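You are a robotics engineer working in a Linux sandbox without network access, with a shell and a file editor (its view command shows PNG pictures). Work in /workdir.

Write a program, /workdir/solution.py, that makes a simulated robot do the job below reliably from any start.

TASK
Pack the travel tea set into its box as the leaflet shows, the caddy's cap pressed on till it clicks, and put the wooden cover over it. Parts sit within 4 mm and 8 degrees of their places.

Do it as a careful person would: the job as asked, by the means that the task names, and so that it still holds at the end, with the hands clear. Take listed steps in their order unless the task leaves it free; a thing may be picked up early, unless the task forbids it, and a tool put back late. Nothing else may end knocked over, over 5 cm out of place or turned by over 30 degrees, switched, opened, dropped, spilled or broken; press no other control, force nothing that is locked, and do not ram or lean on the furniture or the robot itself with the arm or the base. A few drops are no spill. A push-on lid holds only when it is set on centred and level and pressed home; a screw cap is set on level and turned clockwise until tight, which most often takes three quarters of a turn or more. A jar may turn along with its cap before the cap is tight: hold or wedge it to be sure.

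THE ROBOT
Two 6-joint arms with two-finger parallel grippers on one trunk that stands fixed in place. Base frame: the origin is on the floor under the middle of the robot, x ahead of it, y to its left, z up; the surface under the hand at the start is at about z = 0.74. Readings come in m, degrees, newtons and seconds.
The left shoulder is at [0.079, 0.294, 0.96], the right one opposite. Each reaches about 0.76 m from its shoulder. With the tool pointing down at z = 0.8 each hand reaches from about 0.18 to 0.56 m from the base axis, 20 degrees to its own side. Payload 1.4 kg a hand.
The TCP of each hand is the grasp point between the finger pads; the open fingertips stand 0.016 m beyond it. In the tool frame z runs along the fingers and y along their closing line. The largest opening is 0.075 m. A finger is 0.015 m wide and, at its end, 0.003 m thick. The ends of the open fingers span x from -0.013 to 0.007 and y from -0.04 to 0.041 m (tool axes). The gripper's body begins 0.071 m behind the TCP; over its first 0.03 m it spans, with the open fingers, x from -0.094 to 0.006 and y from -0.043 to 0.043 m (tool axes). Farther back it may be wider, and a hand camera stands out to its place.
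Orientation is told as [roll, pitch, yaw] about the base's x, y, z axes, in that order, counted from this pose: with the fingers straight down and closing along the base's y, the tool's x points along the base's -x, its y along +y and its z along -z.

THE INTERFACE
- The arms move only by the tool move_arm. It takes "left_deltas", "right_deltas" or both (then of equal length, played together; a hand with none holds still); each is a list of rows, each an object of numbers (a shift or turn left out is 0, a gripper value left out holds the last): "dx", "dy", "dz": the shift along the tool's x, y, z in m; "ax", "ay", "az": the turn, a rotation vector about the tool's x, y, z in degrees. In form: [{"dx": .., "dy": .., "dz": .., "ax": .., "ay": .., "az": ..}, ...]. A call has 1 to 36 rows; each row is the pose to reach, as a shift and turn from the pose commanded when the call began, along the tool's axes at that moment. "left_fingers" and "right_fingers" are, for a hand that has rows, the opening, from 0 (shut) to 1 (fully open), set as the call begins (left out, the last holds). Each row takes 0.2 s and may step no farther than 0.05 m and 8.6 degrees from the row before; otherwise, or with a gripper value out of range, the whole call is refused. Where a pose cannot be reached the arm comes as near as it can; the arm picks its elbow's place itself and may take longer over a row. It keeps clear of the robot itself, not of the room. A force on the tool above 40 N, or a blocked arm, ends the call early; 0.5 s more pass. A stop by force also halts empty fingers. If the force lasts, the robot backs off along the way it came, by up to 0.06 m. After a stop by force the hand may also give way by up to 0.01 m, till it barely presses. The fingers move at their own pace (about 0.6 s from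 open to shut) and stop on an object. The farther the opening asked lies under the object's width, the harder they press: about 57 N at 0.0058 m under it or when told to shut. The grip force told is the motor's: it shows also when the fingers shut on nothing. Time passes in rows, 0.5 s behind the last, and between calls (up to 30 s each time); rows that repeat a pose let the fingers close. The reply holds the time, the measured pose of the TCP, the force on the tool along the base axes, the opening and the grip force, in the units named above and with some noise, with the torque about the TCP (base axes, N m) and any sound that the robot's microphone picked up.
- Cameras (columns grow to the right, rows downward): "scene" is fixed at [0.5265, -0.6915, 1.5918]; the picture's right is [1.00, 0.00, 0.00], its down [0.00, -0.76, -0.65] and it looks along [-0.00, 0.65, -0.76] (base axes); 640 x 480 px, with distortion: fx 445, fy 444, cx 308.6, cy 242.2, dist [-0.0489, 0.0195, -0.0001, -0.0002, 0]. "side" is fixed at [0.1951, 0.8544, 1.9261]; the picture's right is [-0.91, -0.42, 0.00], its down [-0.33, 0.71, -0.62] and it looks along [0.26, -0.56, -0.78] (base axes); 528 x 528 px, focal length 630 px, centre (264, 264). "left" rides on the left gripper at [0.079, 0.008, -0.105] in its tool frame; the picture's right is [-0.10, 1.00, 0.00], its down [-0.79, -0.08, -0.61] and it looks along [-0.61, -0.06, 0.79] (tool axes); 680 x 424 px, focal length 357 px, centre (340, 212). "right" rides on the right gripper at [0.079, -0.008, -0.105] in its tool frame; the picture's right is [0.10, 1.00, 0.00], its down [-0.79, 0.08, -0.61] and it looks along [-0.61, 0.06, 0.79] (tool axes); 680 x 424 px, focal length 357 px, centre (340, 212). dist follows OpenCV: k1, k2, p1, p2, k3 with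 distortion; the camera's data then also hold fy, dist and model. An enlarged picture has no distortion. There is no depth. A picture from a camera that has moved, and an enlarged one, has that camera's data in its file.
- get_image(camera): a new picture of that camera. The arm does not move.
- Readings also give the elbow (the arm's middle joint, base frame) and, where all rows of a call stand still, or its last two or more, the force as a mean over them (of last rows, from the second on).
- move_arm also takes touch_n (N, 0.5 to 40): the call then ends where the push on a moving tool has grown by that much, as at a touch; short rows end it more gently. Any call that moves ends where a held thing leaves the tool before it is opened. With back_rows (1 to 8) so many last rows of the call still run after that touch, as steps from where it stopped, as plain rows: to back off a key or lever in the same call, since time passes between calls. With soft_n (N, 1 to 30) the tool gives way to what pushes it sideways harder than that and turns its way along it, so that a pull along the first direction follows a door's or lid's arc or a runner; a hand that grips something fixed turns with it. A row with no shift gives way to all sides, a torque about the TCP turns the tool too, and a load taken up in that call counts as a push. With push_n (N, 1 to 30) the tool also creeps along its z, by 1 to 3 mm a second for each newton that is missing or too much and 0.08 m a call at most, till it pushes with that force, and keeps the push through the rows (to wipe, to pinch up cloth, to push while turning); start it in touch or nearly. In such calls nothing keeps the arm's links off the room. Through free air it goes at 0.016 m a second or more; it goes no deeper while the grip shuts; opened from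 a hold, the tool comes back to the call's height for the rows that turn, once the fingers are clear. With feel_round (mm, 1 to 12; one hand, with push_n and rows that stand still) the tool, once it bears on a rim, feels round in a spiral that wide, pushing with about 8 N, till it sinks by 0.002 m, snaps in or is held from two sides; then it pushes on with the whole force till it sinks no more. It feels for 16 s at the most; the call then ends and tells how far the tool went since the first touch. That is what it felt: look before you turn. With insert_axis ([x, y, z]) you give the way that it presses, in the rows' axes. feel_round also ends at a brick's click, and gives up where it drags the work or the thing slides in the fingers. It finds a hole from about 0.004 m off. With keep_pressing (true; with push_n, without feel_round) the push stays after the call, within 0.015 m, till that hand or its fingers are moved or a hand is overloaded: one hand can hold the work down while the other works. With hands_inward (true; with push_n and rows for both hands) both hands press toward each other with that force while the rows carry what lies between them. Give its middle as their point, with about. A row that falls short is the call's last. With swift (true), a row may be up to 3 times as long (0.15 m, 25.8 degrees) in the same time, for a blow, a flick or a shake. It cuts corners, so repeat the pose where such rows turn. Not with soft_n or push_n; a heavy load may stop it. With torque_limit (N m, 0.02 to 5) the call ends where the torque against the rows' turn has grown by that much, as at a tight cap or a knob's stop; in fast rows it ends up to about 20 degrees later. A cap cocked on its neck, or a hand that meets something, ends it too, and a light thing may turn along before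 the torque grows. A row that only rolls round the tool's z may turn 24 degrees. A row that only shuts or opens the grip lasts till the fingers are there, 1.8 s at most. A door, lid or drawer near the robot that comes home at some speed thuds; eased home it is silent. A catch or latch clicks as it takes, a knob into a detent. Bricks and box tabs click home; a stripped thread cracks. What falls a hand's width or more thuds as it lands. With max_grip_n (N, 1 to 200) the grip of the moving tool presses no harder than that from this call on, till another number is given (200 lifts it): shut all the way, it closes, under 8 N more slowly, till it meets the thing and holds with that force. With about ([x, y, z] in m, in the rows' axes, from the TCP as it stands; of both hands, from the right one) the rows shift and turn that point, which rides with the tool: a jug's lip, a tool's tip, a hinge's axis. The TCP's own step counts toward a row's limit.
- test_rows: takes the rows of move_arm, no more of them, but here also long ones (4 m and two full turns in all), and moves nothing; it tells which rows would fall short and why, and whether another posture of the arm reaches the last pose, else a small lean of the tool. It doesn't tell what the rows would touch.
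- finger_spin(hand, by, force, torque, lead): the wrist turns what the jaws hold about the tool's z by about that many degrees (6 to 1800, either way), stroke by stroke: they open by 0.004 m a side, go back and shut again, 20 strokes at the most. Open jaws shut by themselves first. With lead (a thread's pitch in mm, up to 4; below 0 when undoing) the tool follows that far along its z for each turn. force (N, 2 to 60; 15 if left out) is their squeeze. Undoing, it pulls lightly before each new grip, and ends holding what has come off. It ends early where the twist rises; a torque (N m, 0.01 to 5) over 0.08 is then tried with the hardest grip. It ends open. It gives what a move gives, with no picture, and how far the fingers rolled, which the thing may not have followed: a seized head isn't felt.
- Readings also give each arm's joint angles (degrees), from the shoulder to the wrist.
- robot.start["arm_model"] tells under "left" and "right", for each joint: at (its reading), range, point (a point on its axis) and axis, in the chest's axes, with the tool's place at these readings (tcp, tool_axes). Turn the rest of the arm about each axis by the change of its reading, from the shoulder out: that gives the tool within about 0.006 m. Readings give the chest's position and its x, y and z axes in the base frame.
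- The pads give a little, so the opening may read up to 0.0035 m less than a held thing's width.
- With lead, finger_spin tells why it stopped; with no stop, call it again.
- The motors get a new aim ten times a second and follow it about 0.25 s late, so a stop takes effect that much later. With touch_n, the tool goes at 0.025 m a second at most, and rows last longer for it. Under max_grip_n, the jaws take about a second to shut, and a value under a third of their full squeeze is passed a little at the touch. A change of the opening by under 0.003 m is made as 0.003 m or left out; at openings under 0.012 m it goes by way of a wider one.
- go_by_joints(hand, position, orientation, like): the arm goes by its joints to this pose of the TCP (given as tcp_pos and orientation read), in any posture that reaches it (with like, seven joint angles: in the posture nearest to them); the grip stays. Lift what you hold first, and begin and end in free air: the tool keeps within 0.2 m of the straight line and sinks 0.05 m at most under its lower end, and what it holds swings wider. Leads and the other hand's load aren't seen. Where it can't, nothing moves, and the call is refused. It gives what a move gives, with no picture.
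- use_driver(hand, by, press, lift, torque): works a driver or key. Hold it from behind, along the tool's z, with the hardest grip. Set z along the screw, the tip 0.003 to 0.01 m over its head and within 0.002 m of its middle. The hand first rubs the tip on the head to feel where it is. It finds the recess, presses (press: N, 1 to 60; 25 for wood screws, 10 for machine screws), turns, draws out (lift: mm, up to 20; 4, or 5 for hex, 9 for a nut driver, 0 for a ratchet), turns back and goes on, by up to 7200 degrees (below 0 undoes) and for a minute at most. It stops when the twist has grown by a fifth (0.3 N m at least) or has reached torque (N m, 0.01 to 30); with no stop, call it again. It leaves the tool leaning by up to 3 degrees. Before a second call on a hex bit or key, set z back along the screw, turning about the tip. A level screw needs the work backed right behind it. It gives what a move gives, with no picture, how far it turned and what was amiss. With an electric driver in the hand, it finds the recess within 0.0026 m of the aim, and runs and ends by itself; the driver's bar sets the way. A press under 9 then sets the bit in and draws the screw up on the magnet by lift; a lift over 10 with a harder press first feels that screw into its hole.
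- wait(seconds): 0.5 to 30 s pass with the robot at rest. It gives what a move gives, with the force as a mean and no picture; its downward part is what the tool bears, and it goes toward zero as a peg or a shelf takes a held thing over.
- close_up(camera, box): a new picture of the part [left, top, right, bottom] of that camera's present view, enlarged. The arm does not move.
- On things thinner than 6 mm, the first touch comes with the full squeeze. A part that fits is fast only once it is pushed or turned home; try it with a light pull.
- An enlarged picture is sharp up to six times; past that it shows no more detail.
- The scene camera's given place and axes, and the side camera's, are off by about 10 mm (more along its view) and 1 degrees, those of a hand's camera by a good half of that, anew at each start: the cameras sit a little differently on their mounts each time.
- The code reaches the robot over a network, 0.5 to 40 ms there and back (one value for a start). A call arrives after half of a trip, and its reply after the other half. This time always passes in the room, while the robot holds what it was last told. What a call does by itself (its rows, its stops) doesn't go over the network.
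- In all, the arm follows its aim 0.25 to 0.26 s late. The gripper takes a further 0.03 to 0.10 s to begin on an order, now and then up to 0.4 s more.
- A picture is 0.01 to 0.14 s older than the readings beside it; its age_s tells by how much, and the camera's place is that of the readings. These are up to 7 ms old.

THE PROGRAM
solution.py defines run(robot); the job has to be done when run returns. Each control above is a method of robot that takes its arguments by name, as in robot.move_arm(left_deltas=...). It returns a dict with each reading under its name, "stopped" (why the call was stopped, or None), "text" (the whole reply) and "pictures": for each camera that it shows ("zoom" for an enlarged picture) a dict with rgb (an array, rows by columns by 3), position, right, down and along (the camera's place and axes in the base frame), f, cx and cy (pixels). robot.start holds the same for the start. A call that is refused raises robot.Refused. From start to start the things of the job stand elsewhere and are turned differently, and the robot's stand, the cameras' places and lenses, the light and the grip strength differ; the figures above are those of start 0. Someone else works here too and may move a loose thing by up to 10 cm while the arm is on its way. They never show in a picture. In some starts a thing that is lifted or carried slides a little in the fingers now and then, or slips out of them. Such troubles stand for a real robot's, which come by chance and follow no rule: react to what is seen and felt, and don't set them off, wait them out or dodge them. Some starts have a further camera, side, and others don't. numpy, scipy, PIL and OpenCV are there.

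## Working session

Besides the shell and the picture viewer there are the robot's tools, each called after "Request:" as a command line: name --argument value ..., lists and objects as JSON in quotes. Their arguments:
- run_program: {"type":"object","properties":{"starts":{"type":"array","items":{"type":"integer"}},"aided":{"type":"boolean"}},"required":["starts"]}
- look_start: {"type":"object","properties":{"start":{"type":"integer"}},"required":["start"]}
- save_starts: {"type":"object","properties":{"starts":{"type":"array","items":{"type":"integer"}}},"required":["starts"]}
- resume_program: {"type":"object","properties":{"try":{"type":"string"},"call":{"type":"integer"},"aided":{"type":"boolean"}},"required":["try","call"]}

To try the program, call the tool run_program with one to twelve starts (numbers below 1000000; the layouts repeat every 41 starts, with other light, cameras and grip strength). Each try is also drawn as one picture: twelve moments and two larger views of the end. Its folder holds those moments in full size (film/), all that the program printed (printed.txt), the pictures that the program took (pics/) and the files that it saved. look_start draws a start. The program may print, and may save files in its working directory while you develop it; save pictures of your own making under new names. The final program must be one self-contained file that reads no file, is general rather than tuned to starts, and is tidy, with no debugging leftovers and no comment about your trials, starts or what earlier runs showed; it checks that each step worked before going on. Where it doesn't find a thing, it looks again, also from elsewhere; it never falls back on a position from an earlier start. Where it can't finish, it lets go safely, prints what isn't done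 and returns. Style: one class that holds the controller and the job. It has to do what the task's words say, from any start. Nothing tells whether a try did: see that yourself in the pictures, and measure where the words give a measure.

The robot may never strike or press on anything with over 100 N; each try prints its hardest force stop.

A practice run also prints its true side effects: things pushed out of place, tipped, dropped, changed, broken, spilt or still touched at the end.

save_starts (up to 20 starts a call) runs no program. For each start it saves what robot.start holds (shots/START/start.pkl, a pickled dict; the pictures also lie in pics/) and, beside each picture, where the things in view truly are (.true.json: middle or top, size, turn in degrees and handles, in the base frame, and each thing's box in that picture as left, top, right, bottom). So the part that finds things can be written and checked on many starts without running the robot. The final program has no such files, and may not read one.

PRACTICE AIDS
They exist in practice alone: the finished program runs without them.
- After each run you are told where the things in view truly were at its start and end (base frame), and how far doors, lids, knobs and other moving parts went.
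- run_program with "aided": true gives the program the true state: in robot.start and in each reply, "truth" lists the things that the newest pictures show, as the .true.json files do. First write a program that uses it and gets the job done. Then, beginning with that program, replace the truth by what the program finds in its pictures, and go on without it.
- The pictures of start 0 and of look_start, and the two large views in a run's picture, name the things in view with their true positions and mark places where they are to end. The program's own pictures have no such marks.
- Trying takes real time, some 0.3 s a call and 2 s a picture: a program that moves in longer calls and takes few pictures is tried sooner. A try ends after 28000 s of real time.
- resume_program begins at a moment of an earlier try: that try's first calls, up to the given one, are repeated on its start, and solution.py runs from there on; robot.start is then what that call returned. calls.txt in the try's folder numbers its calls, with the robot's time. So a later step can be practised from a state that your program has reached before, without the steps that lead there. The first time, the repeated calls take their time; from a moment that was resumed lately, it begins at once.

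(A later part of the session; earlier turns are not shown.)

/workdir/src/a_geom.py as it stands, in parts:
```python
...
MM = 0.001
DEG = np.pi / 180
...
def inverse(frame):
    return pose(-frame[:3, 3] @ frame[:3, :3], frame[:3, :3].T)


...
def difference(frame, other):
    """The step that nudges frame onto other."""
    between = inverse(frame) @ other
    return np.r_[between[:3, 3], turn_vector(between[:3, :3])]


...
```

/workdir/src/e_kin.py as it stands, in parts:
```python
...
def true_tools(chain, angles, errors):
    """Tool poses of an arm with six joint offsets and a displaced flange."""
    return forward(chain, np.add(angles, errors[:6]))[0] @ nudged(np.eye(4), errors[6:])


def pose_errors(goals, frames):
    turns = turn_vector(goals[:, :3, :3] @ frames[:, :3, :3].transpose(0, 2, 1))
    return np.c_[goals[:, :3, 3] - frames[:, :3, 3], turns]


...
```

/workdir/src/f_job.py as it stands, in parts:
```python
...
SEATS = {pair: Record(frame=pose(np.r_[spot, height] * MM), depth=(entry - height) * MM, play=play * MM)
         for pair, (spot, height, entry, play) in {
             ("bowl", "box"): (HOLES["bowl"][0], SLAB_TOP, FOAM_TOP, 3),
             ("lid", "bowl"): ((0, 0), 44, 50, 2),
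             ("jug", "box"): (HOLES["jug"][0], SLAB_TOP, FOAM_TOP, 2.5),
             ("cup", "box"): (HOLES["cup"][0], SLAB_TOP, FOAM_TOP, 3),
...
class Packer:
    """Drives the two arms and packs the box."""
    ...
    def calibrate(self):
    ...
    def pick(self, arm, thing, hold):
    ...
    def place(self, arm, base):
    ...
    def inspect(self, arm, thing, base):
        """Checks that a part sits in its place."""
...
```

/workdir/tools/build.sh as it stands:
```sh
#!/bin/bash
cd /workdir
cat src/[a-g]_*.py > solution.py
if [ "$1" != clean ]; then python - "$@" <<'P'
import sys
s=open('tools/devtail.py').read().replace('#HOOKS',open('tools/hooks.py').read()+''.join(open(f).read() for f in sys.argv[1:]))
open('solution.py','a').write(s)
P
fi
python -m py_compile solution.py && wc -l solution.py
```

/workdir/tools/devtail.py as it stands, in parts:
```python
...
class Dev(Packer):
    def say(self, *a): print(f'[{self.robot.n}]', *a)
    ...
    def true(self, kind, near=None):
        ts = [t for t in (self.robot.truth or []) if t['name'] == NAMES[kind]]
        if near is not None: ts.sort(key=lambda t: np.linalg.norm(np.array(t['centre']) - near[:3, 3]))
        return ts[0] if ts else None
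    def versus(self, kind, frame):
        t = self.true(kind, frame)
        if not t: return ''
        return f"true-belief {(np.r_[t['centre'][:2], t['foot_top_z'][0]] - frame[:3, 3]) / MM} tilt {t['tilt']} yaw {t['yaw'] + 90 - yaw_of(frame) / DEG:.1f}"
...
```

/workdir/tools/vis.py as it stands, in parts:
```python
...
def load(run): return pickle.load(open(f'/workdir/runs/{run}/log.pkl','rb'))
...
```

```bash
cd /workdir; sed -n 240,290p src/f_job.py; cat src/d_vision.py
```

```text
    # ---- calibration

    def calibrate(self):
        for arm in self.arms:
            arm.mount, quality = fit_mount(self.robot.start["pictures"][arm.hand], arm.told_mount, arm.width)
            self.park(arm)
            if quality < 0.7:
                picture = self.robot.get_image(camera=arm.hand)["pictures"][arm.hand]
                arm.mount, quality = fit_mount(picture, arm.told_mount, arm.width)
            if quality < 0.6:
                raise Trouble(f"the {arm.hand} camera doesn't make out its fingers")
        self.persist(self.calibrate_arms, 3)
        self.things.append(self.box)

    def calibrate_arms(self):
        self.sightings = []
        for arm in self.arms:
            self.add_sighting(arm, self.seek_box(arm))
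            for distance, tilt, swing, roll in ((0.32, 20, -40, 0), (0.3, 34, -15, 0), (0.3, 34, 20, 0),
                                                (0.33, 0, 40, 0), (0.31, 20, 0, -40), (0.31, 20, 0, 40)):
                view = self.look_at(arm, self.box.frame[:3, 3], distance, tilt, swing, roll)
                match = self.spot_box(view, self.box.frame, 0.05)
                if match:
                    self.add_sighting(arm, match)
            if sum(sighting.arm is arm for sighting in self.sightings) < 5:
                raise Trouble(f"the {arm.hand} camera got too few views of the box")

    def seek_box(self, arm):
        for shift in ((0, 0, 0), (0, 0.1, 0), (0, -0.1, 0), (-0.08, 0, 0)):
            guess = shifted(self.box.frame, shift)
            match = self.spot_box(self.look_at(arm, guess[:3, 3], 0.38, 12), guess, 0.16)
            if match:
                return match
        raise Trouble("the box is nowhere to be seen")

    def spot_box(self, view, guess, span):
        model, sigma = self.box.shape, spread(30, 30, 5, 8)
        packed = [(thing.shape, inverse(self.box.frame) @ thing.frame) for thing in self.things if thing.base]
        match = best_fit([view], model, [guess], sigma)
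        if match.quality < 0.9:
            places = search(view, model, guess, span, np.arange(-18, 19, 6) * DEG, 4.0, count=4)
            match = best_fit([view], model, places, sigma, reaches=(24, 18, 14, 10, 7, 5, 4, 3, 2.5))
            leaning = [nudged(match.frame, np.array([0, 0, 0, x, y, 0]) * DEG) for x in (-3, 0, 3) for y in (-3, 0, 3)]
            others = [(shape, match.frame @ place) for shape, place in packed]
            match = best_fit([view], model, leaning, sigma, others)
        return match if match.quality > (0.7 if packed else 0.82) and match.seen > 0.4 else None

    def add_sighting(self, arm, match):
        """Finds the joint and flange errors of both arms, and the box, that explain all sightings."""
        self.sightings.append(Record(arm=arm, angles=arm.angles - arm.slack, tool=inverse(match.frame) @ arm.tool))
        prior, noise = np.r_[np.full(6, 3 * DEG), spread(3, 3, 1.5, 1.5)], spread(0.7, 0.7, 0.15, 0.2)
# ------------------------------------------------------------------ vision

PAINT_AXES = np.array([[1 / 3, 1 / 3, 1 / 3], [-2, 2, 0], [0, 1.4, -1.4]], np.float32)
RAY_STEPS = np.cumsum(np.linspace(1.5, 13, 26)) * MM


def tones(rgb):
    """Brightness, greenness and yellowness; their differences don't depend on the light."""
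    return np.log(np.maximum(rgb, 0) + 20) @ PAINT_AXES.T


def make_view(picture, camera):
    rgb = cv2.GaussianBlur(picture["rgb"].astype(np.float32), (0, 0), 0.7)
    return Record(rgb=rgb, camera=camera, focal=picture["f"], slopes={},
                  centre=np.array([picture["cx"], picture["cy"]]) - 0.5,
                  hidden=np.zeros(rgb.shape[:2], np.uint8))


def camera_of(picture):
    axes = np.transpose([picture["right"], picture["down"], picture["along"]])
    return pose(picture["position"], Rotation.from_matrix(axes).as_matrix())


def project(view, points):
    local = (points - view.camera[:3, 3]) @ view.camera[:3, :3]
    return local[..., :2] / np.maximum(local[..., 2:], 0.01) * view.focal + view.centre


def lookup(image, pixels, method=cv2.INTER_LINEAR):
    pixels = pixels.astype(np.float32)
    return cv2.remap(image, pixels[..., 0], pixels[..., 1], method, borderMode=cv2.BORDER_REPLICATE)


def in_sight(view, pixels):
    height, width = view.hidden.shape
    inside = np.all((pixels > 4) & (pixels < [width - 5, height - 5]), -1)
    column, row = np.moveaxis(np.clip(pixels, 0, [width - 1, height - 1]).astype(int), -1, 0)
    return inside & (view.hidden[row, column] == 0)


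def hide_hand(view, tool, width):
    """Marks what the camera's own fingers and gripper cover."""
    body = np.array([(x, y, -66) for x in (9, -94) for y in (-60, 60)]) * MM
    for corners in (*both_fingers(np.vstack([FINGER, FINGER_ROOT]), width), body):
        outline = cv2.convexHull(project(view, carry(tool, corners)).round().astype(np.int32))
        cv2.fillConvexPoly(view.hidden, outline, 1)
    view.hidden = cv2.dilate(view.hidden, np.ones((9, 9), np.uint8))


def cone_outline(side, eye):
    """The two lines where a cone turns away from the eye."""
    length = np.linalg.norm(side.end - side.start)
    axis, flare = (side.end - side.start) / length, (side.radii[1] - side.radii[0]) / length
    height = (eye - side.start) @ axis
    toward = eye - side.start - height * axis
    cosine = (side.radii[0] + flare * height) / (np.linalg.norm(toward) + 1e-9)
    if abs(cosine) > 0.95:
        return np.zeros((0, 12))
    along = (np.arange(side.count)[:, None] + 0.5) / side.count * length
    rows = []
    for sign in (-1, 1):
        outward = cosine * unit(toward) + sign * np.sqrt(1 - cosine ** 2) * np.cross(axis, unit(toward))
        points = side.start + along * axis + (side.radii[0] + flare * along) * outward
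        rows.append(np.c_[points, np.tile(np.r_[axis + flare * outward, -outward, side.paint], (side.count, 1))])
    return np.vstack(rows)


def facing_edges(view, model, frame, others=()):
    """Points, normals in the picture and paints of the edges that no body hides."""
    eye = carry(inverse(frame), view.camera[:3, 3])
    sight = unit(eye - model.edges[:, :3])
    first, second = np.sum(sight * model.edges[:, 12:15], 1), np.sum(sight * model.edges[:, 15:18], 1)
    shown = np.where(model.edges[:, 18] > 0, first * second < 0, (first > 0.05) & (second > 0.05))
    rows = np.vstack([model.edges[shown, :12]] + [cone_outline(side, eye) for side in model.cones])
    rays = rows[:, None, :3] + unit(eye - rows[:, :3])[:, None] * RAY_STEPS[:, None]
    free = model.body(rays).min(1) > -0.7 * MM
    for other, place in others:
        free &= other.body(carry(inverse(place) @ frame, rays)).min(1) > 0.3 * MM
    rows = rows[free & ((carry(frame, rows[:, :3]) - view.camera[:3, 3]) @ view.camera[:3, 2] > 0.03)]
    pixels, ahead, inward = (project(view, carry(frame, rows[:, :3] + 1e-4 * step))
                             for step in (0, rows[:, 3:6], rows[:, 6:9]))
    normals = unit((ahead - pixels)[:, ::-1] * [-1, 1])
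    normals *= np.where(np.sum(normals * (inward - pixels), 1) < 0, -1, 1)[:, None]
    return rows[:, :3], normals, rows[:, 9:12]


def trace(view, pixels, normals, paints, reach):
    """Looks along each normal for a sharp edge with the right paint behind it."""
    steps = np.arange(-reach - 5, reach + 5.1, 0.5)
    line = pixels[:, None] + steps[:, None] * normals[:, None]
    aside = (normals[:, ::-1] * [-1, 1])[:, None]
    colours = sum(lookup(view.rgb, line + k * aside, cv2.INTER_CUBIC) for k in (-1.5, 0, 1.5)) / 3
    shades = tones(colours)
    painted = np.einsum("nsc,nc->ns", shades, paints)
    behind = np.max([np.roll(painted, -depth, 1) for depth in (3, 6, 9)], 0) - np.roll(painted, 3, 1)
    fitting = np.where(paints.any(1, keepdims=True), np.clip(behind / 0.2 - 0.15, 0, 1), 1)
    sharpness = np.linalg.norm((np.roll(shades, -2, 1) - np.roll(shades, 2, 1)) * [2, 0.8, 0.8], axis=2)
    peak = (sharpness >= np.roll(sharpness, 1, 1)) & (sharpness > np.roll(sharpness, -1, 1))
    peak &= (sharpness > 0.07) & (np.abs(steps) <= reach)
    merit = peak * fitting * np.minimum(sharpness, 0.5) * np.exp(-1.5 * (steps / reach) ** 2)
    best = merit.argmax(1)
    # The middle of the edge is taken from the plain colours, where blur doesn't shift it.
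    change = np.roll(colours, -1, 1) - np.roll(colours, 1, 1)
    rise = np.einsum("nsc,nc->ns", change, change[np.arange(len(best)), best])
    rise *= np.abs(steps - steps[best, None]) <= 1.5
    rise = np.maximum(rise - 0.4 * rise.max(1, keepdims=True), 0) + 1e-9
    return rise @ steps / rise.sum(1), merit.max(1) > 0.01


def fit(views, model, frame, sigma, others=(), reaches=(9, 6, 4, 3, 2.5), expected=None):
    """Moves the model from frame until its edges lie on those in the pictures.

    sigma tells how far it may be from the expected pose.  quality is the share of
    the edges in sight that were met, and seen is their share of all facing edges.
    """
    expected = frame if expected is None else expected
    for reach in reaches:
        matches, facing, shown = [], 0, 0
        for view in views:
            points, normals, paints = facing_edges(view, model, frame, others)
            pixels = project(view, carry(frame, points))
            clear = in_sight(view, pixels)
            facing, shown = facing + len(points), shown + clear.sum()
            if clear.any():
                offsets, found = trace(view, pixels[clear], normals[clear], paints[clear], reach)
                goals = np.sum(pixels * normals, 1)[clear] + offsets
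                matches.append((view, points[clear][found], normals[clear][found], goals[found]))
        if sum(len(match[1]) for match in matches) < 12:
            return Record(frame=frame, quality=0.0, seen=shown / max(facing, 1), count=0)
        for _ in range(3):
            misses, slopes = (np.concatenate(part) for part in zip(*(edge_misses(frame, *m) for m in matches)))
            scale = max(0.5, reach / 5)
            weights = 1 / (scale ** 2 + misses ** 2) * min(0.5, 60 / len(misses))
            certainty = slopes.T @ (weights[:, None] * slopes)
            pull = difference(frame, expected) / sigma ** 2 - slopes.T @ (weights * misses)
            frame = nudged(frame, np.linalg.solve(certainty + np.diag(sigma ** -2), pull))
    met = np.sum(np.abs(misses) < 1.2)
    return Record(frame=frame, quality=met / shown, seen=shown / facing, count=met)


def edge_misses(frame, view, points, normals, goals):
    """Pixels by which edge points miss their goals, and how a nudge changes that."""
    to_camera = inverse(view.camera) @ frame
    local = carry(to_camera, points)
    flat = np.sum(local[:, :2] / local[:, 2:] * normals, 1)
    pull = (np.c_[normals, -flat] * view.focal / local[:, 2:]) @ to_camera[:3, :3]
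    return flat * view.focal + normals @ view.centre - goals, np.c_[pull, np.cross(points, pull)]


def paint_slopes(view, paint, blur):
    """The gradient of a paint over the picture."""
    if (paint, blur) not in view.slopes:
        smooth = cv2.GaussianBlur(tones(view.rgb) @ np.float32(paint), (0, 0), blur)
        view.slopes[paint, blur] = np.dstack([cv2.Sobel(smooth, -1, 1, 0), cv2.Sobel(smooth, -1, 0, 1)]) * (blur / 3)
    return view.slopes[paint, blur]


def scan(view, model, frame, shifts, blur, others=()):
    """How well the model's painted edges lie on the picture after each shift."""
    points, normals, paints = facing_edges(view, model, frame, others)
    painted = np.flatnonzero(paints.any(1))
    painted = painted[::1 + len(painted) // 100]
    total, shown = np.zeros(len(shifts)), np.zeros(len(shifts))
    for paint in set(map(tuple, paints[painted])):
        rows = painted[(paints[painted] == paint).all(1)]
        pixels = project(view, carry(frame, points[rows]) + shifts[:, None])
        slopes, clear = lookup(paint_slopes(view, paint, blur), pixels), in_sight(view, pixels)
        length = np.hypot(slopes[..., 0], slopes[..., 1]) + 1e-6
        cosine = np.einsum("snc,nc->sn", slopes, normals[rows]) / length
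        total += np.sum(clear * cosine * cosine * cosine * length / (length + 0.08), 1)
        shown += clear.sum(1)
    return total / np.maximum(shown, max(0.7 * len(painted), 12))


def search(view, model, frame, span, yaws=(0,), blur=2.0, others=(), count=3):
    """The likeliest places of the model within span of frame, at the same height."""
    step = blur * np.linalg.norm(frame[:3, 3] - view.camera[:3, 3]) / view.focal
    tiles = int(np.ceil(span / (12 * step)))
    ticks = np.linspace(-1, 1, 2 * int(span / tiles / step) + 3) * span / tiles
    shifts = np.array([(x, y, 0) for x in ticks for y in ticks])
    places = []
    for i, j in np.ndindex(tiles, tiles):
        middle = shifted(frame, np.array([2 * i + 1 - tiles, 2 * j + 1 - tiles, 0]) * span / tiles)
        for yaw in yaws:
            trial = middle @ upright((0, 0, 0), yaw)
            scores = scan(view, model, trial, shifts, blur, others)
            places.append((scores.max(), shifted(trial, shifts[scores.argmax()])))
    chosen = []
    for score, place in sorted(places, key=lambda entry: -entry[0]):
        apart = all(np.linalg.norm(place[:3, 3] - other[:3, 3]) > 6 * step for other in chosen)
        if apart and score > 0.1 and len(chosen) < count:
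            chosen.append(place)
    return chosen


def best_fit(views, model, frames, sigma, others=(), reaches=(14, 9, 6, 4, 3, 2.5), expected=None):
    """The fit, from any of the frames, that meets the most edges."""
    fits = [fit(views, model, frame, sigma, others, reaches, expected) for frame in frames]
    return max(fits, key=lambda match: match.quality * match.count, default=Record(frame=np.eye(4), quality=0.0, seen=0.0))


def fit_mount(picture, mount, width):
    """Where the camera really sits on the gripper, from the outline of the fingers."""
    red = dict(picture, rgb=picture["rgb"][..., [0, 0, 0]])
    view, model = make_view(red, mount), finger_shape(width)
    sideways, depths = np.arange(-16, 17), np.arange(-24, 25, 2)
    shifts = np.array(np.meshgrid(sideways, sideways, depths)).reshape(3, -1).T @ mount[:3, :3].T * MM
    guess = pose(shifts[scan(view, model, np.eye(4), shifts, 2.5).argmax()])
    match = fit([view], model, guess, spread(8, 8, 0.5, 0.5), reaches=(10, 8, 6, 4, 3, 2.5, 2.5))
    return inverse(match.frame) @ mount, match.quality


def spout_yaw(view, jug, others):
    """The turn of the jug that lays the edges of its spout best on the picture."""
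    yaws, scores = np.arange(-180, 180) * DEG, []
    for yaw in yaws:
        frame = jug @ upright((0, 0, 0), yaw)
        points, normals, _ = facing_edges(view, SPOUT, frame, [(SHAPES["jug"], jug), *others])
        pixels = project(view, carry(frame, points))
        slopes = lookup(paint_slopes(view, CLAY, 1.5), pixels[None])[0] if len(points) else normals
        length = np.linalg.norm(slopes, axis=1) + 1e-6
        scores.append(np.sum(in_sight(view, pixels) * (np.sum(slopes * normals, 1) / length) ** 5 * length / (length + 0.1)))
    return yaws[np.argmax(scores)], max(scores)
```

```bash
cd /workdir; cat src/e_kin.py; cat tools/devtail.py tools/hooks.py tools/dv.py tools/plantest.py tools/lib.py; ls runs; cat shots/0/*.true.json 2>/dev/null | head -c 1500; ls shots/0 shots/0/pics
```

```text
# -------------------------------------------------------------- kinematics

JOINTS = [0, 1, 3, 4, 5, 6]


def read_arm(start, hand):
    """The arm's joint axes in the base frame, as they lie at the start."""
    model = start["arm_model"][hand]
    chest = pose(start["chest position"], Rotation.from_matrix(np.transpose(start["chest axes"])).as_matrix())
    tool = pose(model["tcp"], Rotation.from_matrix(np.transpose(model["tool_axes"])).as_matrix())
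    return Record(zero=np.array(model["at"])[JOINTS] * DEG, limits=np.array(model["range"])[JOINTS] * DEG,
                  points=carry(chest, np.array(model["point"])[JOINTS]),
                  axes=unit(np.array(model["axis"])[JOINTS]) @ chest[:3, :3].T, tool=chest @ tool)


def forward(chain, angles):
    """Tool poses for rows of joint angles, and how each joint shifts and turns the tool."""
    angles = np.atleast_2d(angles)
    frames, points, axes = np.tile(np.eye(4), (len(angles), 1, 1)), [], []
    for point, axis, angle in zip(chain.points, chain.axes, (angles - chain.zero).T):
        points.append(frames[:, :3, :3] @ point + frames[:, :3, 3])
        axes.append(frames[:, :3, :3] @ axis)
        joint = np.tile(np.eye(4), (len(angles), 1, 1))
        joint[:, :3, :3] = turn(angle[:, None] * axis)
        joint[:, :3, 3] = point - joint[:, :3, :3] @ point
        frames = frames @ joint
    frames = frames @ chain.tool
    points, axes = np.array(points), np.array(axes)
    return frames, np.concatenate([np.cross(axes, frames[:, :3, 3] - points), axes], 2).transpose(1, 2, 0)


def true_tools(chain, angles, errors):
    """Tool poses of an arm with six joint offsets and a displaced flange."""
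    return forward(chain, np.add(angles, errors[:6]))[0] @ nudged(np.eye(4), errors[6:])


def pose_errors(goals, frames):
    turns = turn_vector(goals[:, :3, :3] @ frames[:, :3, :3].transpose(0, 2, 1))
    return np.c_[goals[:, :3, 3] - frames[:, :3, 3], turns]


def backward(chain, goals, limits, seed):
    """Joint angles that come nearest to each goal, and the distance that is left."""
    goals, weights = np.array(goals), np.array([1, 1, 1, 0.3, 0.3, 0.3])
    angles = np.tile(seed, (len(goals), 1))
    for _ in range(40):
        frames, effects = forward(chain, angles)
        errors, effects = pose_errors(goals, frames) * weights, effects * weights[:, None]
        left = np.linalg.norm(errors, axis=1)
        if left.max() < 1e-6:
            break
        damping = (1e-5 + 0.05 * left ** 2)[:, None, None] * np.eye(6)
        across = effects.transpose(0, 2, 1)
        steps = np.linalg.solve(across @ effects + damping, across @ errors[..., None])[..., 0]
        steps /= np.maximum(1, np.abs(steps).max(1, keepdims=True) / 0.4)
        angles = np.clip(angles + steps, *limits.T)
    return angles, left


def glide(start, goals, pace):
    """Poses along straight lines through the goals, slowing down toward the last."""
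    path = []
    for number, goal in enumerate(goals, 1):
        shift, swing = goal[:3, 3] - start[:3, 3], yaw_of(goal @ inverse(start))
        rest = turn_vector(start[:3, :3].T @ turn(-swing * UP) @ goal[:3, :3])
        length = max(np.linalg.norm(shift), np.hypot(swing, np.linalg.norm(rest)) * 0.3, 1e-6)
        marks, step = [length], 0.002 if number == len(goals) else pace / 2
        while marks[-1] > step:
            marks.append(marks[-1] - step)
            step = min(2 * step, pace, max(marks[-1] / 2, pace / 4))
        path += [pose(start[:3, 3] + share * shift, turn(share * swing * UP) @ start[:3, :3] @ turn(share * rest))
                 for share in np.array(marks[::-1]) / length]
        start = goal




# ======== development wrapper ========
import pickle, time
np.set_printoptions(precision=2, suppress=True, linewidth=200)
LOG = []
class Spy:
    def __init__(s, r): s.r = r; s.start = r.start; s.Refused = r.Refused; s.n = 0; s.truth = r.start.get('truth'); s.t = 0; s.seen_text = set()
    def __getattr__(s, name):
        f = getattr(s.r, name)
        def call(**kw):
            out = f(**kw); s.n += 1; s.t = out.get('t', s.t)
            if out.get('truth'): s.truth = out['truth']
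            extra = [l for l in out['text'].split('\n') if l and not l.startswith(('t:', 'left_', 'right_', 'chest', 'picture', 'Picture', 'left joints allow', 'right joints allow'))]
            if name == 'move_arm' and (extra or out['stopped']): print(f'   [{s.n}] !!', out['stopped'], extra)
            LOG.append(dict(what='call', n=s.n, name=name, kw={k: v for k, v in kw.items() if 'deltas' not in k}, out={k: v for k, v in out.items() if k not in ('pictures',)}))
            return out
        return call
_fit = fit
def fit(views, model, frame, sigma, others=(), reaches=(9, 6, 4, 3, 2.5), expected=None):
    m = _fit(views, model, frame, sigma, others, reaches, expected)
    kind = {id(v): k for k, v in SHAPES.items()}
    LOG.append(dict(what='fit', n=getattr(views[0], 'n', 0), kind=kind.get(id(model)), start=frame, sigma=sigma, others=[(kind.get(id(a)), b) for a, b in others], reaches=reaches, expected=expected, match=m))
    return m
class Dev(Packer):
    def say(self, *a): print(f'[{self.robot.n}]', *a)
    def look(self, arm, zoom=None):
        v = super().look(arm, zoom); v.n = self.robot.n
        LOG.append(dict(what='view', n=v.n, hand=arm.hand, zoom=zoom is not None, camera=v.camera, focal=v.focal, centre=v.centre, tool=arm.tool, width=arm.width, angles=arm.angles, command=arm.command,
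                        things=[(t.kind, t.frame) for t in self.things], box=self.box.frame, truth=self.robot.truth, grip=arm.grip, load=arm.load and arm.load.kind))
        return v
    def drive(self, arm, path, *a, **k):
        before = arm.angles - arm.slack; sag = arm.sag
        try: return super().drive(arm, path, *a, **k)
        finally:
            goal = true_tools(arm.chain, path[-1], arm.errors)[0]
            LOG.append(dict(what='drive', n=self.robot.n, hand=arm.hand, before=before, path=np.array(path), after=arm.angles - arm.slack, lag=arm.command - arm.angles, sag=sag, miss=arm.tool[:3, 3] - goal[:3, 3]))
    def true(self, kind, near=None):
        ts = [t for t in (self.robot.truth or []) if t['name'] == NAMES[kind]]
        if near is not None: ts.sort(key=lambda t: np.linalg.norm(np.array(t['centre']) - near[:3, 3]))
        return ts[0] if ts else None
    def versus(self, kind, frame):
        t = self.true(kind, frame)
        if not t: return ''
        return f"true-belief {(np.r_[t['centre'][:2], t['foot_top_z'][0]] - frame[:3, 3]) / MM} tilt {t['tilt']} yaw {t['yaw'] + 90 - yaw_of(frame) / DEG:.1f}"
NAMES = dict(cup='green china cup', bowl='green brewing bowl', jug='brown sharing jug', lid='green bowl lid', caddy='red tea caddy', cap='gold caddy cap', tongs='bamboo cup tongs', box='tea set box', cover='wooden box cover')
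#HOOKS
def run(robot):
    t0 = time.time(); p = Dev(Spy(robot))
    try: p.run()
    finally:
        print('real', round(time.time() - t0), 'cpu', round(time.process_time()), 'sim', p.robot.t, 'calls', p.robot.n)
        for e in LOG:
            if e['what'] == 'fit': e['match'] = vars(e['match'])
        pickle.dump(dict(log=LOG, arms=[{k: v for k, v in vars(a).items() if k not in ('load', 'chain', 'home')} for a in p.arms], start={k: v for k, v in robot.start.items() if k != 'pictures'}), open('dev.pkl', 'wb'))
def _calibrate(self):
    Packer.calibrate(self)
    for arm in self.arms:
        own = [s for s in self.sightings if s.arm is arm]
        e = pose_errors(self.box.frame @ np.array([s.tool for s in own]), true_tools(arm.chain, [s.angles for s in own], arm.errors))
        self.say(arm.hand, len(own), 'rms', np.sqrt((e ** 2).mean(0)) / np.repeat([MM, DEG], 3), 'off', arm.errors[:6] / DEG, 'sag', arm.sag / DEG)
    self.say('box', self.box.frame[:3, 3] / MM, self.versus('box', self.box.frame))
Dev.calibrate = _calibrate
from lib import *
import glob,os
from PIL import Image
class Run:
    def __init__(s,name):
        s.dir=sorted(glob.glob(f'/workdir/runs/{name}*'))[-1]; d=pickle.load(open(s.dir+'/dev.pkl','rb')); s.log=d['log']; s.arms={a['hand']:Record(**a) for a in d['arms']}; s.start=d['start']
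        s.views={e['n']:e for e in s.log if e['what']=='view'}
        s.files=dict(zip([e['n'] for e in s.log if e['what']=='call' and e['name'] in('get_image','close_up')],sorted([f for f in glob.glob(s.dir+'/pics/*.png') if '/000_' not in f],key=lambda f:int(os.path.basename(f).split('_')[0]))))
    def of(s,what): return [e for e in s.log if e['what']==what]
    def rgb(s,n): return np.array(Image.open(s.files[n]).convert('RGB'))
    def view(s,n):
        e=s.views[n]; v=make_view(dict(rgb=s.rgb(n),f=e['focal'],cx=e['centre'][0]+.5,cy=e['centre'][1]+.5),e['camera']); hide_hand(v,e['tool'],e['width']); return v
    def fits(s,n): return [e for e in s.log if e['what']=='fit' and e['n']==n and e['kind']]
    def overlay(s,n,scale=1,which=None):
        v=s.view(n); im=cv2.resize(gam(s.rgb(n)),None,fx=scale,fy=scale,interpolation=cv2.INTER_CUBIC); best=[]
        for e in sorted(s.fits(n),key=lambda e:-e['match']['quality']*e['match']['count']):
            m=e['match']
            if m['count'] and not any(b['kind']==e['kind'] and np.linalg.norm(b['match']['frame'][:3,3]-m['frame'][:3,3])<(0.2 if e['kind'] in('box','cover') else 0.006 if e['kind']=='cup' else 0.02) for b in best) and (which is None or e['kind'] in which): best.append(e)
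        for k,e in enumerate(best[:12]):
            m=e['match']; dots(im,v,SHAPES[e['kind']],m['frame'],[(SHAPES[a],b) for a,b in e['others'] if a],scale,COL[k%6])
            cv2.putText(im,f"{e['kind']} q{m['quality']:.2f} s{m['seen']:.2f} n{m['count']}",(4,28+14*k),0,0.45,COL[k%6],1,cv2.LINE_AA)
        return im
    def show(s,ns,cols=3,scale=0.8,zoom=1,which=None,crop=None): mont([s.overlay(n,zoom,which) for n in ns],'/workdir/view/m.png',cols,scale,[str(n) for n in ns],crop)
COL=[(255,0,0),(0,255,255),(255,0,255),(255,255,0),(0,255,0),(80,120,255)]
def dots(im,v,model,frame,others=(),scale=1,col=(255,0,0)):
    P,_,_=facing_edges(v,model,frame,others); px=project(v,carry(frame,P)); vis.draw(im,px[in_sight(v,px)],col,scale,im); return im
U=np.repeat([MM,DEG],3)
if __name__=='__main__':
    R=Run(sys.argv[1]); ns=[int(a) for a in sys.argv[2:]] or list(R.views); R.show(ns,*( (1,1,2) if len(ns)==1 else (2,1) if len(ns)<=4 else (3,0.8) if len(ns)<=12 else (4,0.62)))
from lib import *
import time
def world(k):
    s=start(k); p=Packer(Record(start=s)); T=truth(k)
    p.box.frame=true_frame(T[NAMES['box']][0]); p.things=[p.box]
    for kind in NAMES:
        if kind!='box':
            for t in T.get(NAMES[kind],[]):
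                p.things.append(Thing(kind,true_frame(t) if kind in KEYED else upright(true_frame(t)[:3,3])))
    p.cover=[t for t in p.things if t.kind=='cover'][0]
    for a in p.arms:
        a.angles=p.solve(a,[tool_pose((0.29,a.side*0.45,0.96),10*DEG,a.side*25*DEG)])[0][0]
    return p
if __name__=='__main__':
  for k in map(int,sys.argv[1:]):
    p=world(k); packed=dict(box=p.box); out=[]; t0=time.time()
    for kind,b in LEAFLET:
        base=packed[b]; th=min([t for t in p.things if t.kind==kind and not t.base],key=lambda t:np.linalg.norm(t.frame[:2,3]-base.frame[:2,3]))
        seat=base.frame@SEATS[kind,b].frame
        try:
            arm,hold=p.plan(th,base); g=GRASPS[kind]; tool=th.frame@hold
            c1=p.clearance(arm,[tool],g.opening,[th])[0]; arm.load,arm.grip,arm.width=th,inverse(hold),g.width; y=p.seat_yaw(arm,base); t2=seat@upright((0,0,0),y)@hold
            c2=p.clearance(arm,[t2],g.width+RELEASE,[base])[0]; arm.load=None
            hd=lambda t:np.degrees(np.arctan2(t[1,2],t[0,2]))
            out.append(f"{kind}:{arm.hand[0]}{np.degrees(np.arccos(-tool[2,2])):.0f}/{hd(tool):.0f}/{hd(t2):.0f}({c1/MM:.0f},{c2/MM:.0f})")
        except Trouble as e: out.append(f'{kind}:FAIL')
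        th.frame=seat; th.base=base; packed[kind]=th
    print(k,(p.box.frame[:2,3]/MM).round(),' '.join(out),f'{time.time()-t0:.0f}s',flush=True)
import sys,pickle; sys.path.insert(0,'/workdir/tools')
import glob as _g
for _f in sorted(_g.glob('/workdir/src/[a-g]_*.py')): exec(compile(open(_f).read(),_f,'exec'))
from mont import mont
import vis
np.set_printoptions(precision=4,suppress=True,linewidth=170)
NAMES=dict(cup='green china cup',bowl='green brewing bowl',jug='brown sharing jug',lid='green bowl lid',caddy='red tea caddy',cap='gold caddy cap',tongs='bamboo cup tongs',box='tea set box',cover='wooden box cover')
def start(k): return pickle.load(open(f'/workdir/shots/{k}/start.pkl','rb'))
def truth(k):
    import json,glob
    out={}
    for f in glob.glob(f'/workdir/shots/{k}/pics/*.true.json'):
        for t in json.load(open(f))['things']:
            if t['centre'] not in [u['centre'] for u in out.get(t['name'],[])]: out.setdefault(t['name'],[]).append(t)
    return out
def true_frame(t): return upright(t['centre'][:2]+[t['foot_top_z'][0]],np.radians(t['yaw']+90))
def gam(rgb): return (255*(np.clip(rgb,0,255)/255)**.7).astype(np.uint8)
003_start3
004_start3
005_start14
005_start2
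006_start12
006_start23
007_start1
007_start5
008_start1
008_start8
009_start8
009_start9
010_start0
010_start2
010_start4
010_start6
shots/0:
pics
start.pkl

shots/0/pics:
000_left.json
000_left.png
000_left.true.json
000_right.json
000_right.png
000_right.true.json
000_scene.json
000_scene.png
000_scene.true.json
000_side.json
000_side.png
000_side.true.json
```

```bash
cd /workdir; sed -n 288,304p src/f_job.py; python - <<'P'
import json
d=json.load(open('shots/0/pics/000_scene.true.json'))
for t in d['things']: print(json.dumps(t)[:420])
P
```

```text
        """Finds the joint and flange errors of both arms, and the box, that explain all sightings."""
        self.sightings.append(Record(arm=arm, angles=arm.angles - arm.slack, tool=inverse(match.frame) @ arm.tool))
        prior, noise = np.r_[np.full(6, 3 * DEG), spread(3, 3, 1.5, 1.5)], spread(0.7, 0.7, 0.15, 0.2)

        def box_at(values):
            return upright((*values[24:26], TABLE), values[26])

        def misses(values):
            rows = [values[:24] / np.tile(prior, 2)]
            for each, errors in zip(self.arms, values[:24].reshape(2, 12)):
                own = [sighting for sighting in self.sightings if sighting.arm is each]
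                if own:
                    seen = box_at(values) @ np.array([sighting.tool for sighting in own])
                    rows.append(pose_errors(seen, true_tools(each.chain, [s.angles for s in own], errors)) / noise)
            return np.concatenate([row.ravel() for row in rows])
        values = np.r_[self.arms[0].errors, self.arms[1].errors, self.box.frame[:2, 3], yaw_of(self.box.frame)]
        result = least_squares(misses, values, x_scale=0.01)
{"name": "tea set box", "centre": [0.509, -0.011, 0.756], "size": [0.258, 0.18, 0.033], "yaw": -88.0, "tilt": 0, "foot_top_z": [0.74, 0.773], "box": [273, 208, 353, 296]}
{"name": "green brewing bowl", "centre": [0.556, -0.405, 0.769], "size": [0.064, 0.064, 0.05], "yaw": 0.0, "tilt": 0, "foot_top_z": [0.744, 0.794], "box": [315, 387, 351, 425]}
{"name": "green bowl lid", "centre": [0.552, 0.3, 0.758], "size": [0.066, 0.066, 0.028], "yaw": 7.0, "tilt": 0, "foot_top_z": [0.744, 0.772], "box": [318, 157, 341, 173]}
{"name": "brown sharing jug", "centre": [0.537, 0.391, 0.775], "size": [0.064, 0.056, 0.062], "yaw": -83.0, "tilt": 0, "foot_top_z": [0.744, 0.806], "box": [315, 123, 335, 152]}
{"name": "green china cup", "centre": [0.559, 0.209, 0.76], "size": [0.05, 0.05, 0.032], "yaw": 7.0, "tilt": 0, "foot_top_z": [0.744, 0.776], "box": [323, 175, 342, 192]}
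{"name": "green china cup", "centre": [0.448, 0.379, 0.76], "size": [0.05, 0.05, 0.032], "yaw": 7.0, "tilt": 0, "foot_top_z": [0.744, 0.776], "box": [286, 136, 303, 152]}
{"name": "green china cup", "centre": [0.457, 0.289, 0.76], "size": [0.05, 0.05, 0.032], "yaw": 7.0, "tilt": 0, "foot_top_z": [0.744, 0.776], "box": [287, 155, 305, 172]}
{"name": "green china cup", "centre": [0.469, 0.2, 0.76], "size": [0.05, 0.05, 0.032], "yaw": 7.0, "tilt": 0, "foot_top_z": [0.744, 0.776], "box": [290, 176, 309, 193]}
{"name": "red tea caddy", "centre": [0.55, -0.223, 0.774], "size": [0.046, 0.046, 0.06], "yaw": 0.0, "tilt": 0, "foot_top_z": [0.744, 0.804], "box": [319, 305, 341, 337]}
{"name": "bamboo cup tongs", "centre": [0.465, -0.315, 0.752], "size": [0.14, 0.017, 0.016], "yaw": -86.0, "tilt": 0, "foot_top_z": [0.744, 0.76], "box": [283, 333, 292, 401]}
{"name": "wooden box cover", "centre": [0.757, -0.048, 0.801], "size": [0.258, 0.18, 0.121], "yaw": -93.0, "tilt": 0, "foot_top_z": [0.74, 0.861], "handles": [[0.757, -0.048, 0.853]], "box": [377, 199, 472, 314]}
{"name": "gold caddy cap", "centre": [0.552, -0.31, 0.752], "size": [0.046, 0.046, 0.016], "yaw": 0.0, "tilt": 0, "foot_top_z": [0.744, 0.76], "box": [319, 352, 342, 377]}
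{"name": "cream tea tray", "centre": [0.516, 0.296, 0.747], "size": [0.29, 0.22, 0.014], "yaw": -83.0, "tilt": 0, "foot_top_z": [0.74, 0.754], "box": [278, 133, 363, 206]}
{"name": "cream tea tray", "centre": [0.52, -0.315, 0.747], "size": [0.29, 0.22, 0.014], "yaw": -90.0, "tilt": 0, "foot_top_z": [0.74, 0.754], "box": [252, 303, 375, 445]}
{"name": "striped towel", "centre": [0.534, -0.581, 0.755], "corners": [[0.414, -0.473, 0.753], [0.416, -0.686, 0.741], [0.668, -0.673, 0.744], [0.645, -0.493, 0.742]], "top_z": 0.786, "own_corners": [[0.664, -0.546, 0.741], [0.413, -0.479, 0.741], [0.416, -0.686, 0.741], [0.668, -0.673, 0.744]], "lies_open": 0.34, "box": [246, 447, 396, 495]}
```

View /workdir/start0/pics/000_scene.png

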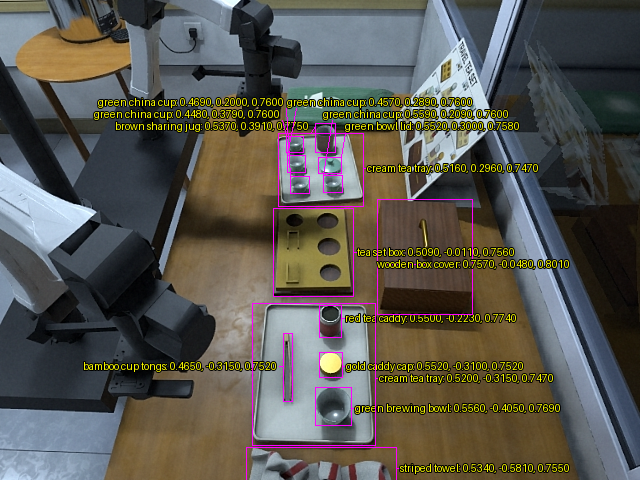

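```bash
cd /workdir; cat > tools/hooks.py <<'P'
def _calibrate(self):
    Packer.calibrate(self)
    out = []
    for arm in self.arms:
        own = [s for s in self.sightings if s.arm is arm]
        e = pose_errors(self.box.frame @ np.array([s.tool for s in own]), true_tools(arm.chain, [s.angles for s in own], arm.errors))
        out.append(f"{arm.hand} {len(own)} rms {np.sqrt((e[:, :3] ** 2).sum(1).mean()) / MM:.1f}")
    self.say('calibrated', *out, self.versus('box', self.box.frame))
Dev.calibrate = _calibrate
def _rel(self, kind, frame):
    t, b = self.true(kind, frame), self.true('box')
    return f"true {t['centre']} tilt {t['tilt']}" if t else ''
def _pick(self, arm, thing, hold):
    n = self.robot.n
    Packer.pick(self, arm, thing, hold)
    self.say('picked', thing.kind, arm.hand, f"tilt {np.degrees(np.arccos(-arm.tool[2, 2])):.0f} w {arm.width / MM:.1f} calls {self.robot.n - n}", 'grip-plan', difference(inverse(hold), arm.grip) / np.repeat([MM, DEG], 3))
Dev.pick = _pick
def _place(self, arm, base):
    n = self.robot.n
    try: Packer.place(self, arm, base)
    finally: self.say('placed calls', self.robot.n - n)
Dev.place = _place
def _inspect(self, arm, thing, base):
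    try: Packer.inspect(self, arm, thing, base)
    finally:
        seat = base.frame @ SEATS[thing.kind, base.kind].frame
        self.say('inspect', thing.kind, difference(seat, thing.frame) / np.repeat([MM, DEG], 3), _rel(self, thing.kind, thing.frame))
Dev.inspect = _inspect
P
tools/build.sh
```

```text
1299 solution.py
```

Request:
run_program --starts '[0,2]' --aided true

```text
start 0: the program crashed; ended at 271 s after 146 calls; force stops 0; side effects: none; picture: runs/011_start0/film.png
truly, at the start (base frame, m): tea set box middle [0.509, -0.011, 0.756], turned -88.0 degrees; green brewing bowl middle [0.556, -0.405, 0.769], turned 0.0 degrees; green bowl lid middle [0.552, 0.3, 0.758], turned 7.0 degrees; brown sharing jug middle [0.537, 0.391, 0.775], turned -83.0 degrees; green china cup middle [0.559, 0.209, 0.76], turned 7.0 degrees; green china cup middle [0.448, 0.379, 0.76], turned 7.0 degrees; green china cup middle [0.457, 0.289, 0.76], turned 7.0 degrees; green china cup middle [0.469, 0.2, 0.76], turned 7.0 degrees; red tea caddy middle [0.55, -0.223, 0.774], turned 0.0 degrees; bamboo cup tongs middle [0.465, -0.315, 0.752], turned -86.0 degrees; wooden box cover middle [0.757, -0.048, 0.801], turned -93.0 degrees; gold caddy cap middle [0.552, -0.31, 0.752], turned 0.0 degrees; cream tea tray middle [0.516, 0.296, 0.747], turned -83.0 degrees; cream tea tray middle [0.52, -0.315, 0.747], turned -90.0 degrees; striped towel middle [0.534, -0.581, 0.755], its own corners [[0.664, -0.546, 0.741], [0.413, -0.479, 0.741], [0.416, -0.686, 0.741], [0.668, -0.673, 0.744]], 34% lying open
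truly, at the end (base frame, m): tea set box middle [0.509, -0.011, 0.756], turned -88.0 degrees; green brewing bowl middle [0.544, 0.067, 0.777], turned 52.0 degrees; green bowl lid middle [0.545, 0.066, 0.81], turned -18.0 degrees; brown sharing jug middle [0.549, -0.011, 0.783], turned -88.0 degrees; green china cup middle [0.464, 0.068, 0.778], turned -14.0 degrees; green china cup middle [0.448, 0.379, 0.76], turned 7.0 degrees; green china cup middle [0.457, 0.289, 0.76], turned 7.0 degrees; green china cup middle [0.464, 0.068, 0.768], turned -7.0 degrees; red tea caddy middle [0.55, -0.223, 0.774], turned 0.0 degrees; bamboo cup tongs middle [0.465, -0.315, 0.752], turned -86.0 degrees; wooden box cover middle [0.757, -0.048, 0.801], turned -93.0 degrees; gold caddy cap middle [0.552, -0.31, 0.752], turned 0.0 degrees; cream tea tray middle [0.516, 0.296, 0.747], turned -83.0 degrees; striped towel middle [0.534, -0.581, 0.755], its own corners [[0.664, -0.546, 0.741], [0.413, -0.479, 0.741], [0.416, -0.686, 0.741], [0.668, -0.673, 0.744]], 34% lying open; cream tea tray middle [0.52, -0.315, 0.747], turned -90.0 degrees
[31] calibrated left 7 rms 0.7 right 7 rms 0.6 true-belief [  2.59 -12.23   0.  ] tilt 0 yaw -1.8
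[59] picked bowl right tilt 37 w 62.4 calls 9 grip-plan [ 2.34 -1.58 -0.16 -0.79  1.43  0.14]
[67] placed calls 8
[70] inspect bowl [ 0.6  -0.34 -0.71 -0.44 -0.96 48.11] true [0.544, 0.067, 0.777] tilt 0
[79] picked lid left tilt 17 w 17.2 calls 9 grip-plan [-0.69  0.13  1.05  0.23 -0.19 -0.2 ]
[87] placed calls 8
[90] inspect lid [ -1.98  -1.03   0.68  -0.37   0.38 -72.39] true [0.545, 0.066, 0.81] tilt 0
[101] picked jug left tilt 29 w 55.2 calls 8 grip-plan [ 0.91 -0.13  2.98 -0.06 -0.74  0.11]
[107] placed calls 6
[110] inspect jug [ 0.02  0.66 -0.02 -0.29  0.46 -0.12] true [0.549, -0.011, 0.783] tilt 0
[118] picked cup left tilt 13 w 48.8 calls 8 grip-plan [ 2.01  0.11  1.91  1.14  0.11 -0.09]
[124] placed calls 6
[127] inspect cup [  1.86  -0.91  -0.54   0.24   0.17 -17.68] true [0.464, 0.068, 0.768] tilt 0
[135] picked cup left tilt 13 w 48.4 calls 8 grip-plan [0.63 0.18 3.42 0.27 0.05 0.17]
[143] placed calls 8
[146] inspect cup [ -0.67   0.2    3.17   0.23   0.41 -12.03] true [0.464, 0.068, 0.768] tilt 0
real 405 cpu 33 sim 271.2 calls 146
Traceback (most recent call last):
  File "solution.py", line 1294, in run
    try: p.run()
         ~~~~~^^
  File "solution.py", line 1212, in run
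    packed[kind] = self.pack(kind, packed[base])
                   ~~~~~~~~~^^^^^^^^^^^^^^^^^^^^
  File "solution.py", line 1191, in pack
    self.inspect(arm, thing, base)
    ~~~~~~~~~~~~^^^^^^^^^^^^^^^^^^
  File "solution.py", line 1286, in _inspect
    try: Packer.inspect(self, arm, thing, base)
         ~~~~~~~~~~~~~~^^^^^^^^^^^^^^^^^^^^^^^^
  File "solution.py", line 1174, in inspect
    raise Trouble(f"the {thing.kind} doesn't sit in its place")
<run_path>.Trouble: the cup doesn't sit in its place

start 2: the program crashed; ended at 141 s after 69 calls; force stops 0; side effects: none; picture: runs/011_start2/film.png
truly, at the start (base frame, m): tea set box middle [0.511, -0.063, 0.756], turned -90.0 degrees; green brewing bowl middle [0.556, -0.455, 0.769], turned 0.0 degrees; green bowl lid middle [0.556, 0.245, 0.758], turned 0.0 degrees; brown sharing jug middle [0.552, 0.337, 0.775], turned -90.0 degrees; green china cup middle [0.552, 0.153, 0.76], turned 0.0 degrees; green china cup middle [0.462, 0.335, 0.76], turned 0.0 degrees; green china cup middle [0.46, 0.245, 0.76], turned 0.0 degrees; green china cup middle [0.462, 0.155, 0.76], turned 0.0 degrees; red tea caddy middle [0.55, -0.273, 0.774], turned 0.0 degrees; bamboo cup tongs middle [0.465, -0.365, 0.752], turned -86.0 degrees; wooden box cover middle [0.748, -0.054, 0.801], turned -95.0 degrees; gold caddy cap middle [0.552, -0.36, 0.752], turned 0.0 degrees; green t-shirt middle [0.573, 0.568, 0.746], its own corners (two of the hem, then the upper outer ends) [[0.731, 0.617, 0.749], [0.73, 0.524, 0.747], [0.628, 0.47, 0.75], [0.628, 0.667, 0.737]], the middle of its top edge [0.756, 0.571, 0.742], 27% lying open; cream tea tray middle [0.52, -0.365, 0.747], turned -90.0 degrees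; cream tea tray middle [0.52, 0.245, 0.747], turned -90.0 degrees
truly, at the end (base frame, m): tea set box middle [0.511, -0.063, 0.756], turned -90.0 degrees; green brewing bowl middle [0.55, 0.014, 0.777], turned 44.0 degrees; green bowl lid middle [0.556, 0.245, 0.758], turned 0.0 degrees; brown sharing jug middle [0.581, 0.314, 0.775], turned -94.0 degrees; green china cup middle [0.552, 0.153, 0.76], turned 0.0 degrees; green china cup middle [0.462, 0.335, 0.76], turned 0.0 degrees; green china cup middle [0.46, 0.245, 0.76], turned 0.0 degrees; green china cup middle [0.462, 0.155, 0.76], turned 0.0 degrees; red tea caddy middle [0.55, -0.273, 0.774], turned 0.0 degrees; bamboo cup tongs middle [0.465, -0.365, 0.752], turned -86.0 degrees; wooden box cover middle [0.748, -0.054, 0.801], turned -95.0 degrees; gold caddy cap middle [0.552, -0.36, 0.752], turned 0.0 degrees; cream tea tray middle [0.52, 0.245, 0.747], turned -90.0 degrees; leaflet middle [0.855, 0.31, 0.873], turned -90.0 degrees; green t-shirt middle [0.573, 0.568, 0.746], its own corners (two of the hem, then the upper outer ends) [[0.731, 0.617, 0.749], [0.73, 0.524, 0.747], [0.628, 0.47, 0.75], [0.628, 0.667, 0.737]], the middle of its top edge [0.756, 0.571, 0.742], 27% lying open; cream tea tray middle [0.52, -0.365, 0.747], turned -90.0 degrees
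[31] calibrated left 7 rms 1.0 right 7 rms 0.6 true-belief [-12.26 -17.47   0.  ] tilt 0 yaw -1.7
[57] picked bowl right tilt 33 w 62.5 calls 9 grip-plan [-0.2  -0.48  0.47 -0.71 -0.65 -0.11]
[63] placed calls 6
[66] inspect bowl [-0.8  -0.8  -0.06  0.14 -0.43 42.19] true [0.55, 0.014, 0.777] tilt 0
real 197 cpu 25 sim 141.1 calls 69
Traceback (most recent call last):
  File "solution.py", line 1294, in run
    try: p.run()
         ~~~~~^^
  File "solution.py", line 1212, in run
    packed[kind] = self.pack(kind, packed[base])
                   ~~~~~~~~~^^^^^^^^^^^^^^^^^^^^
  File "solution.py", line 1188, in pack
    self.pick(arm, thing, hold)
    ~~~~~~~~~^^^^^^^^^^^^^^^^^^
  File "solution.py", line 1277, in _pick
    Packer.pick(self, arm, thing, hold)
    ~~~~~~~~~~~^^^^^^^^^^^^^^^^^^^^^^^^
  File "solution.py", line 1067, in pick
    self.refresh(view)
    ~~~~~~~~~~~~^^^^^^
  File "solution.py", line 993, in refresh
    self.lose(thing)
    ~~~~~~~~~^^^^^^^
  File "solution.py", line 998, in lose
    raise Trouble(f"the {thing.kind} isn't where it was")
<run_path>.Trouble: the jug isn't where it was
```

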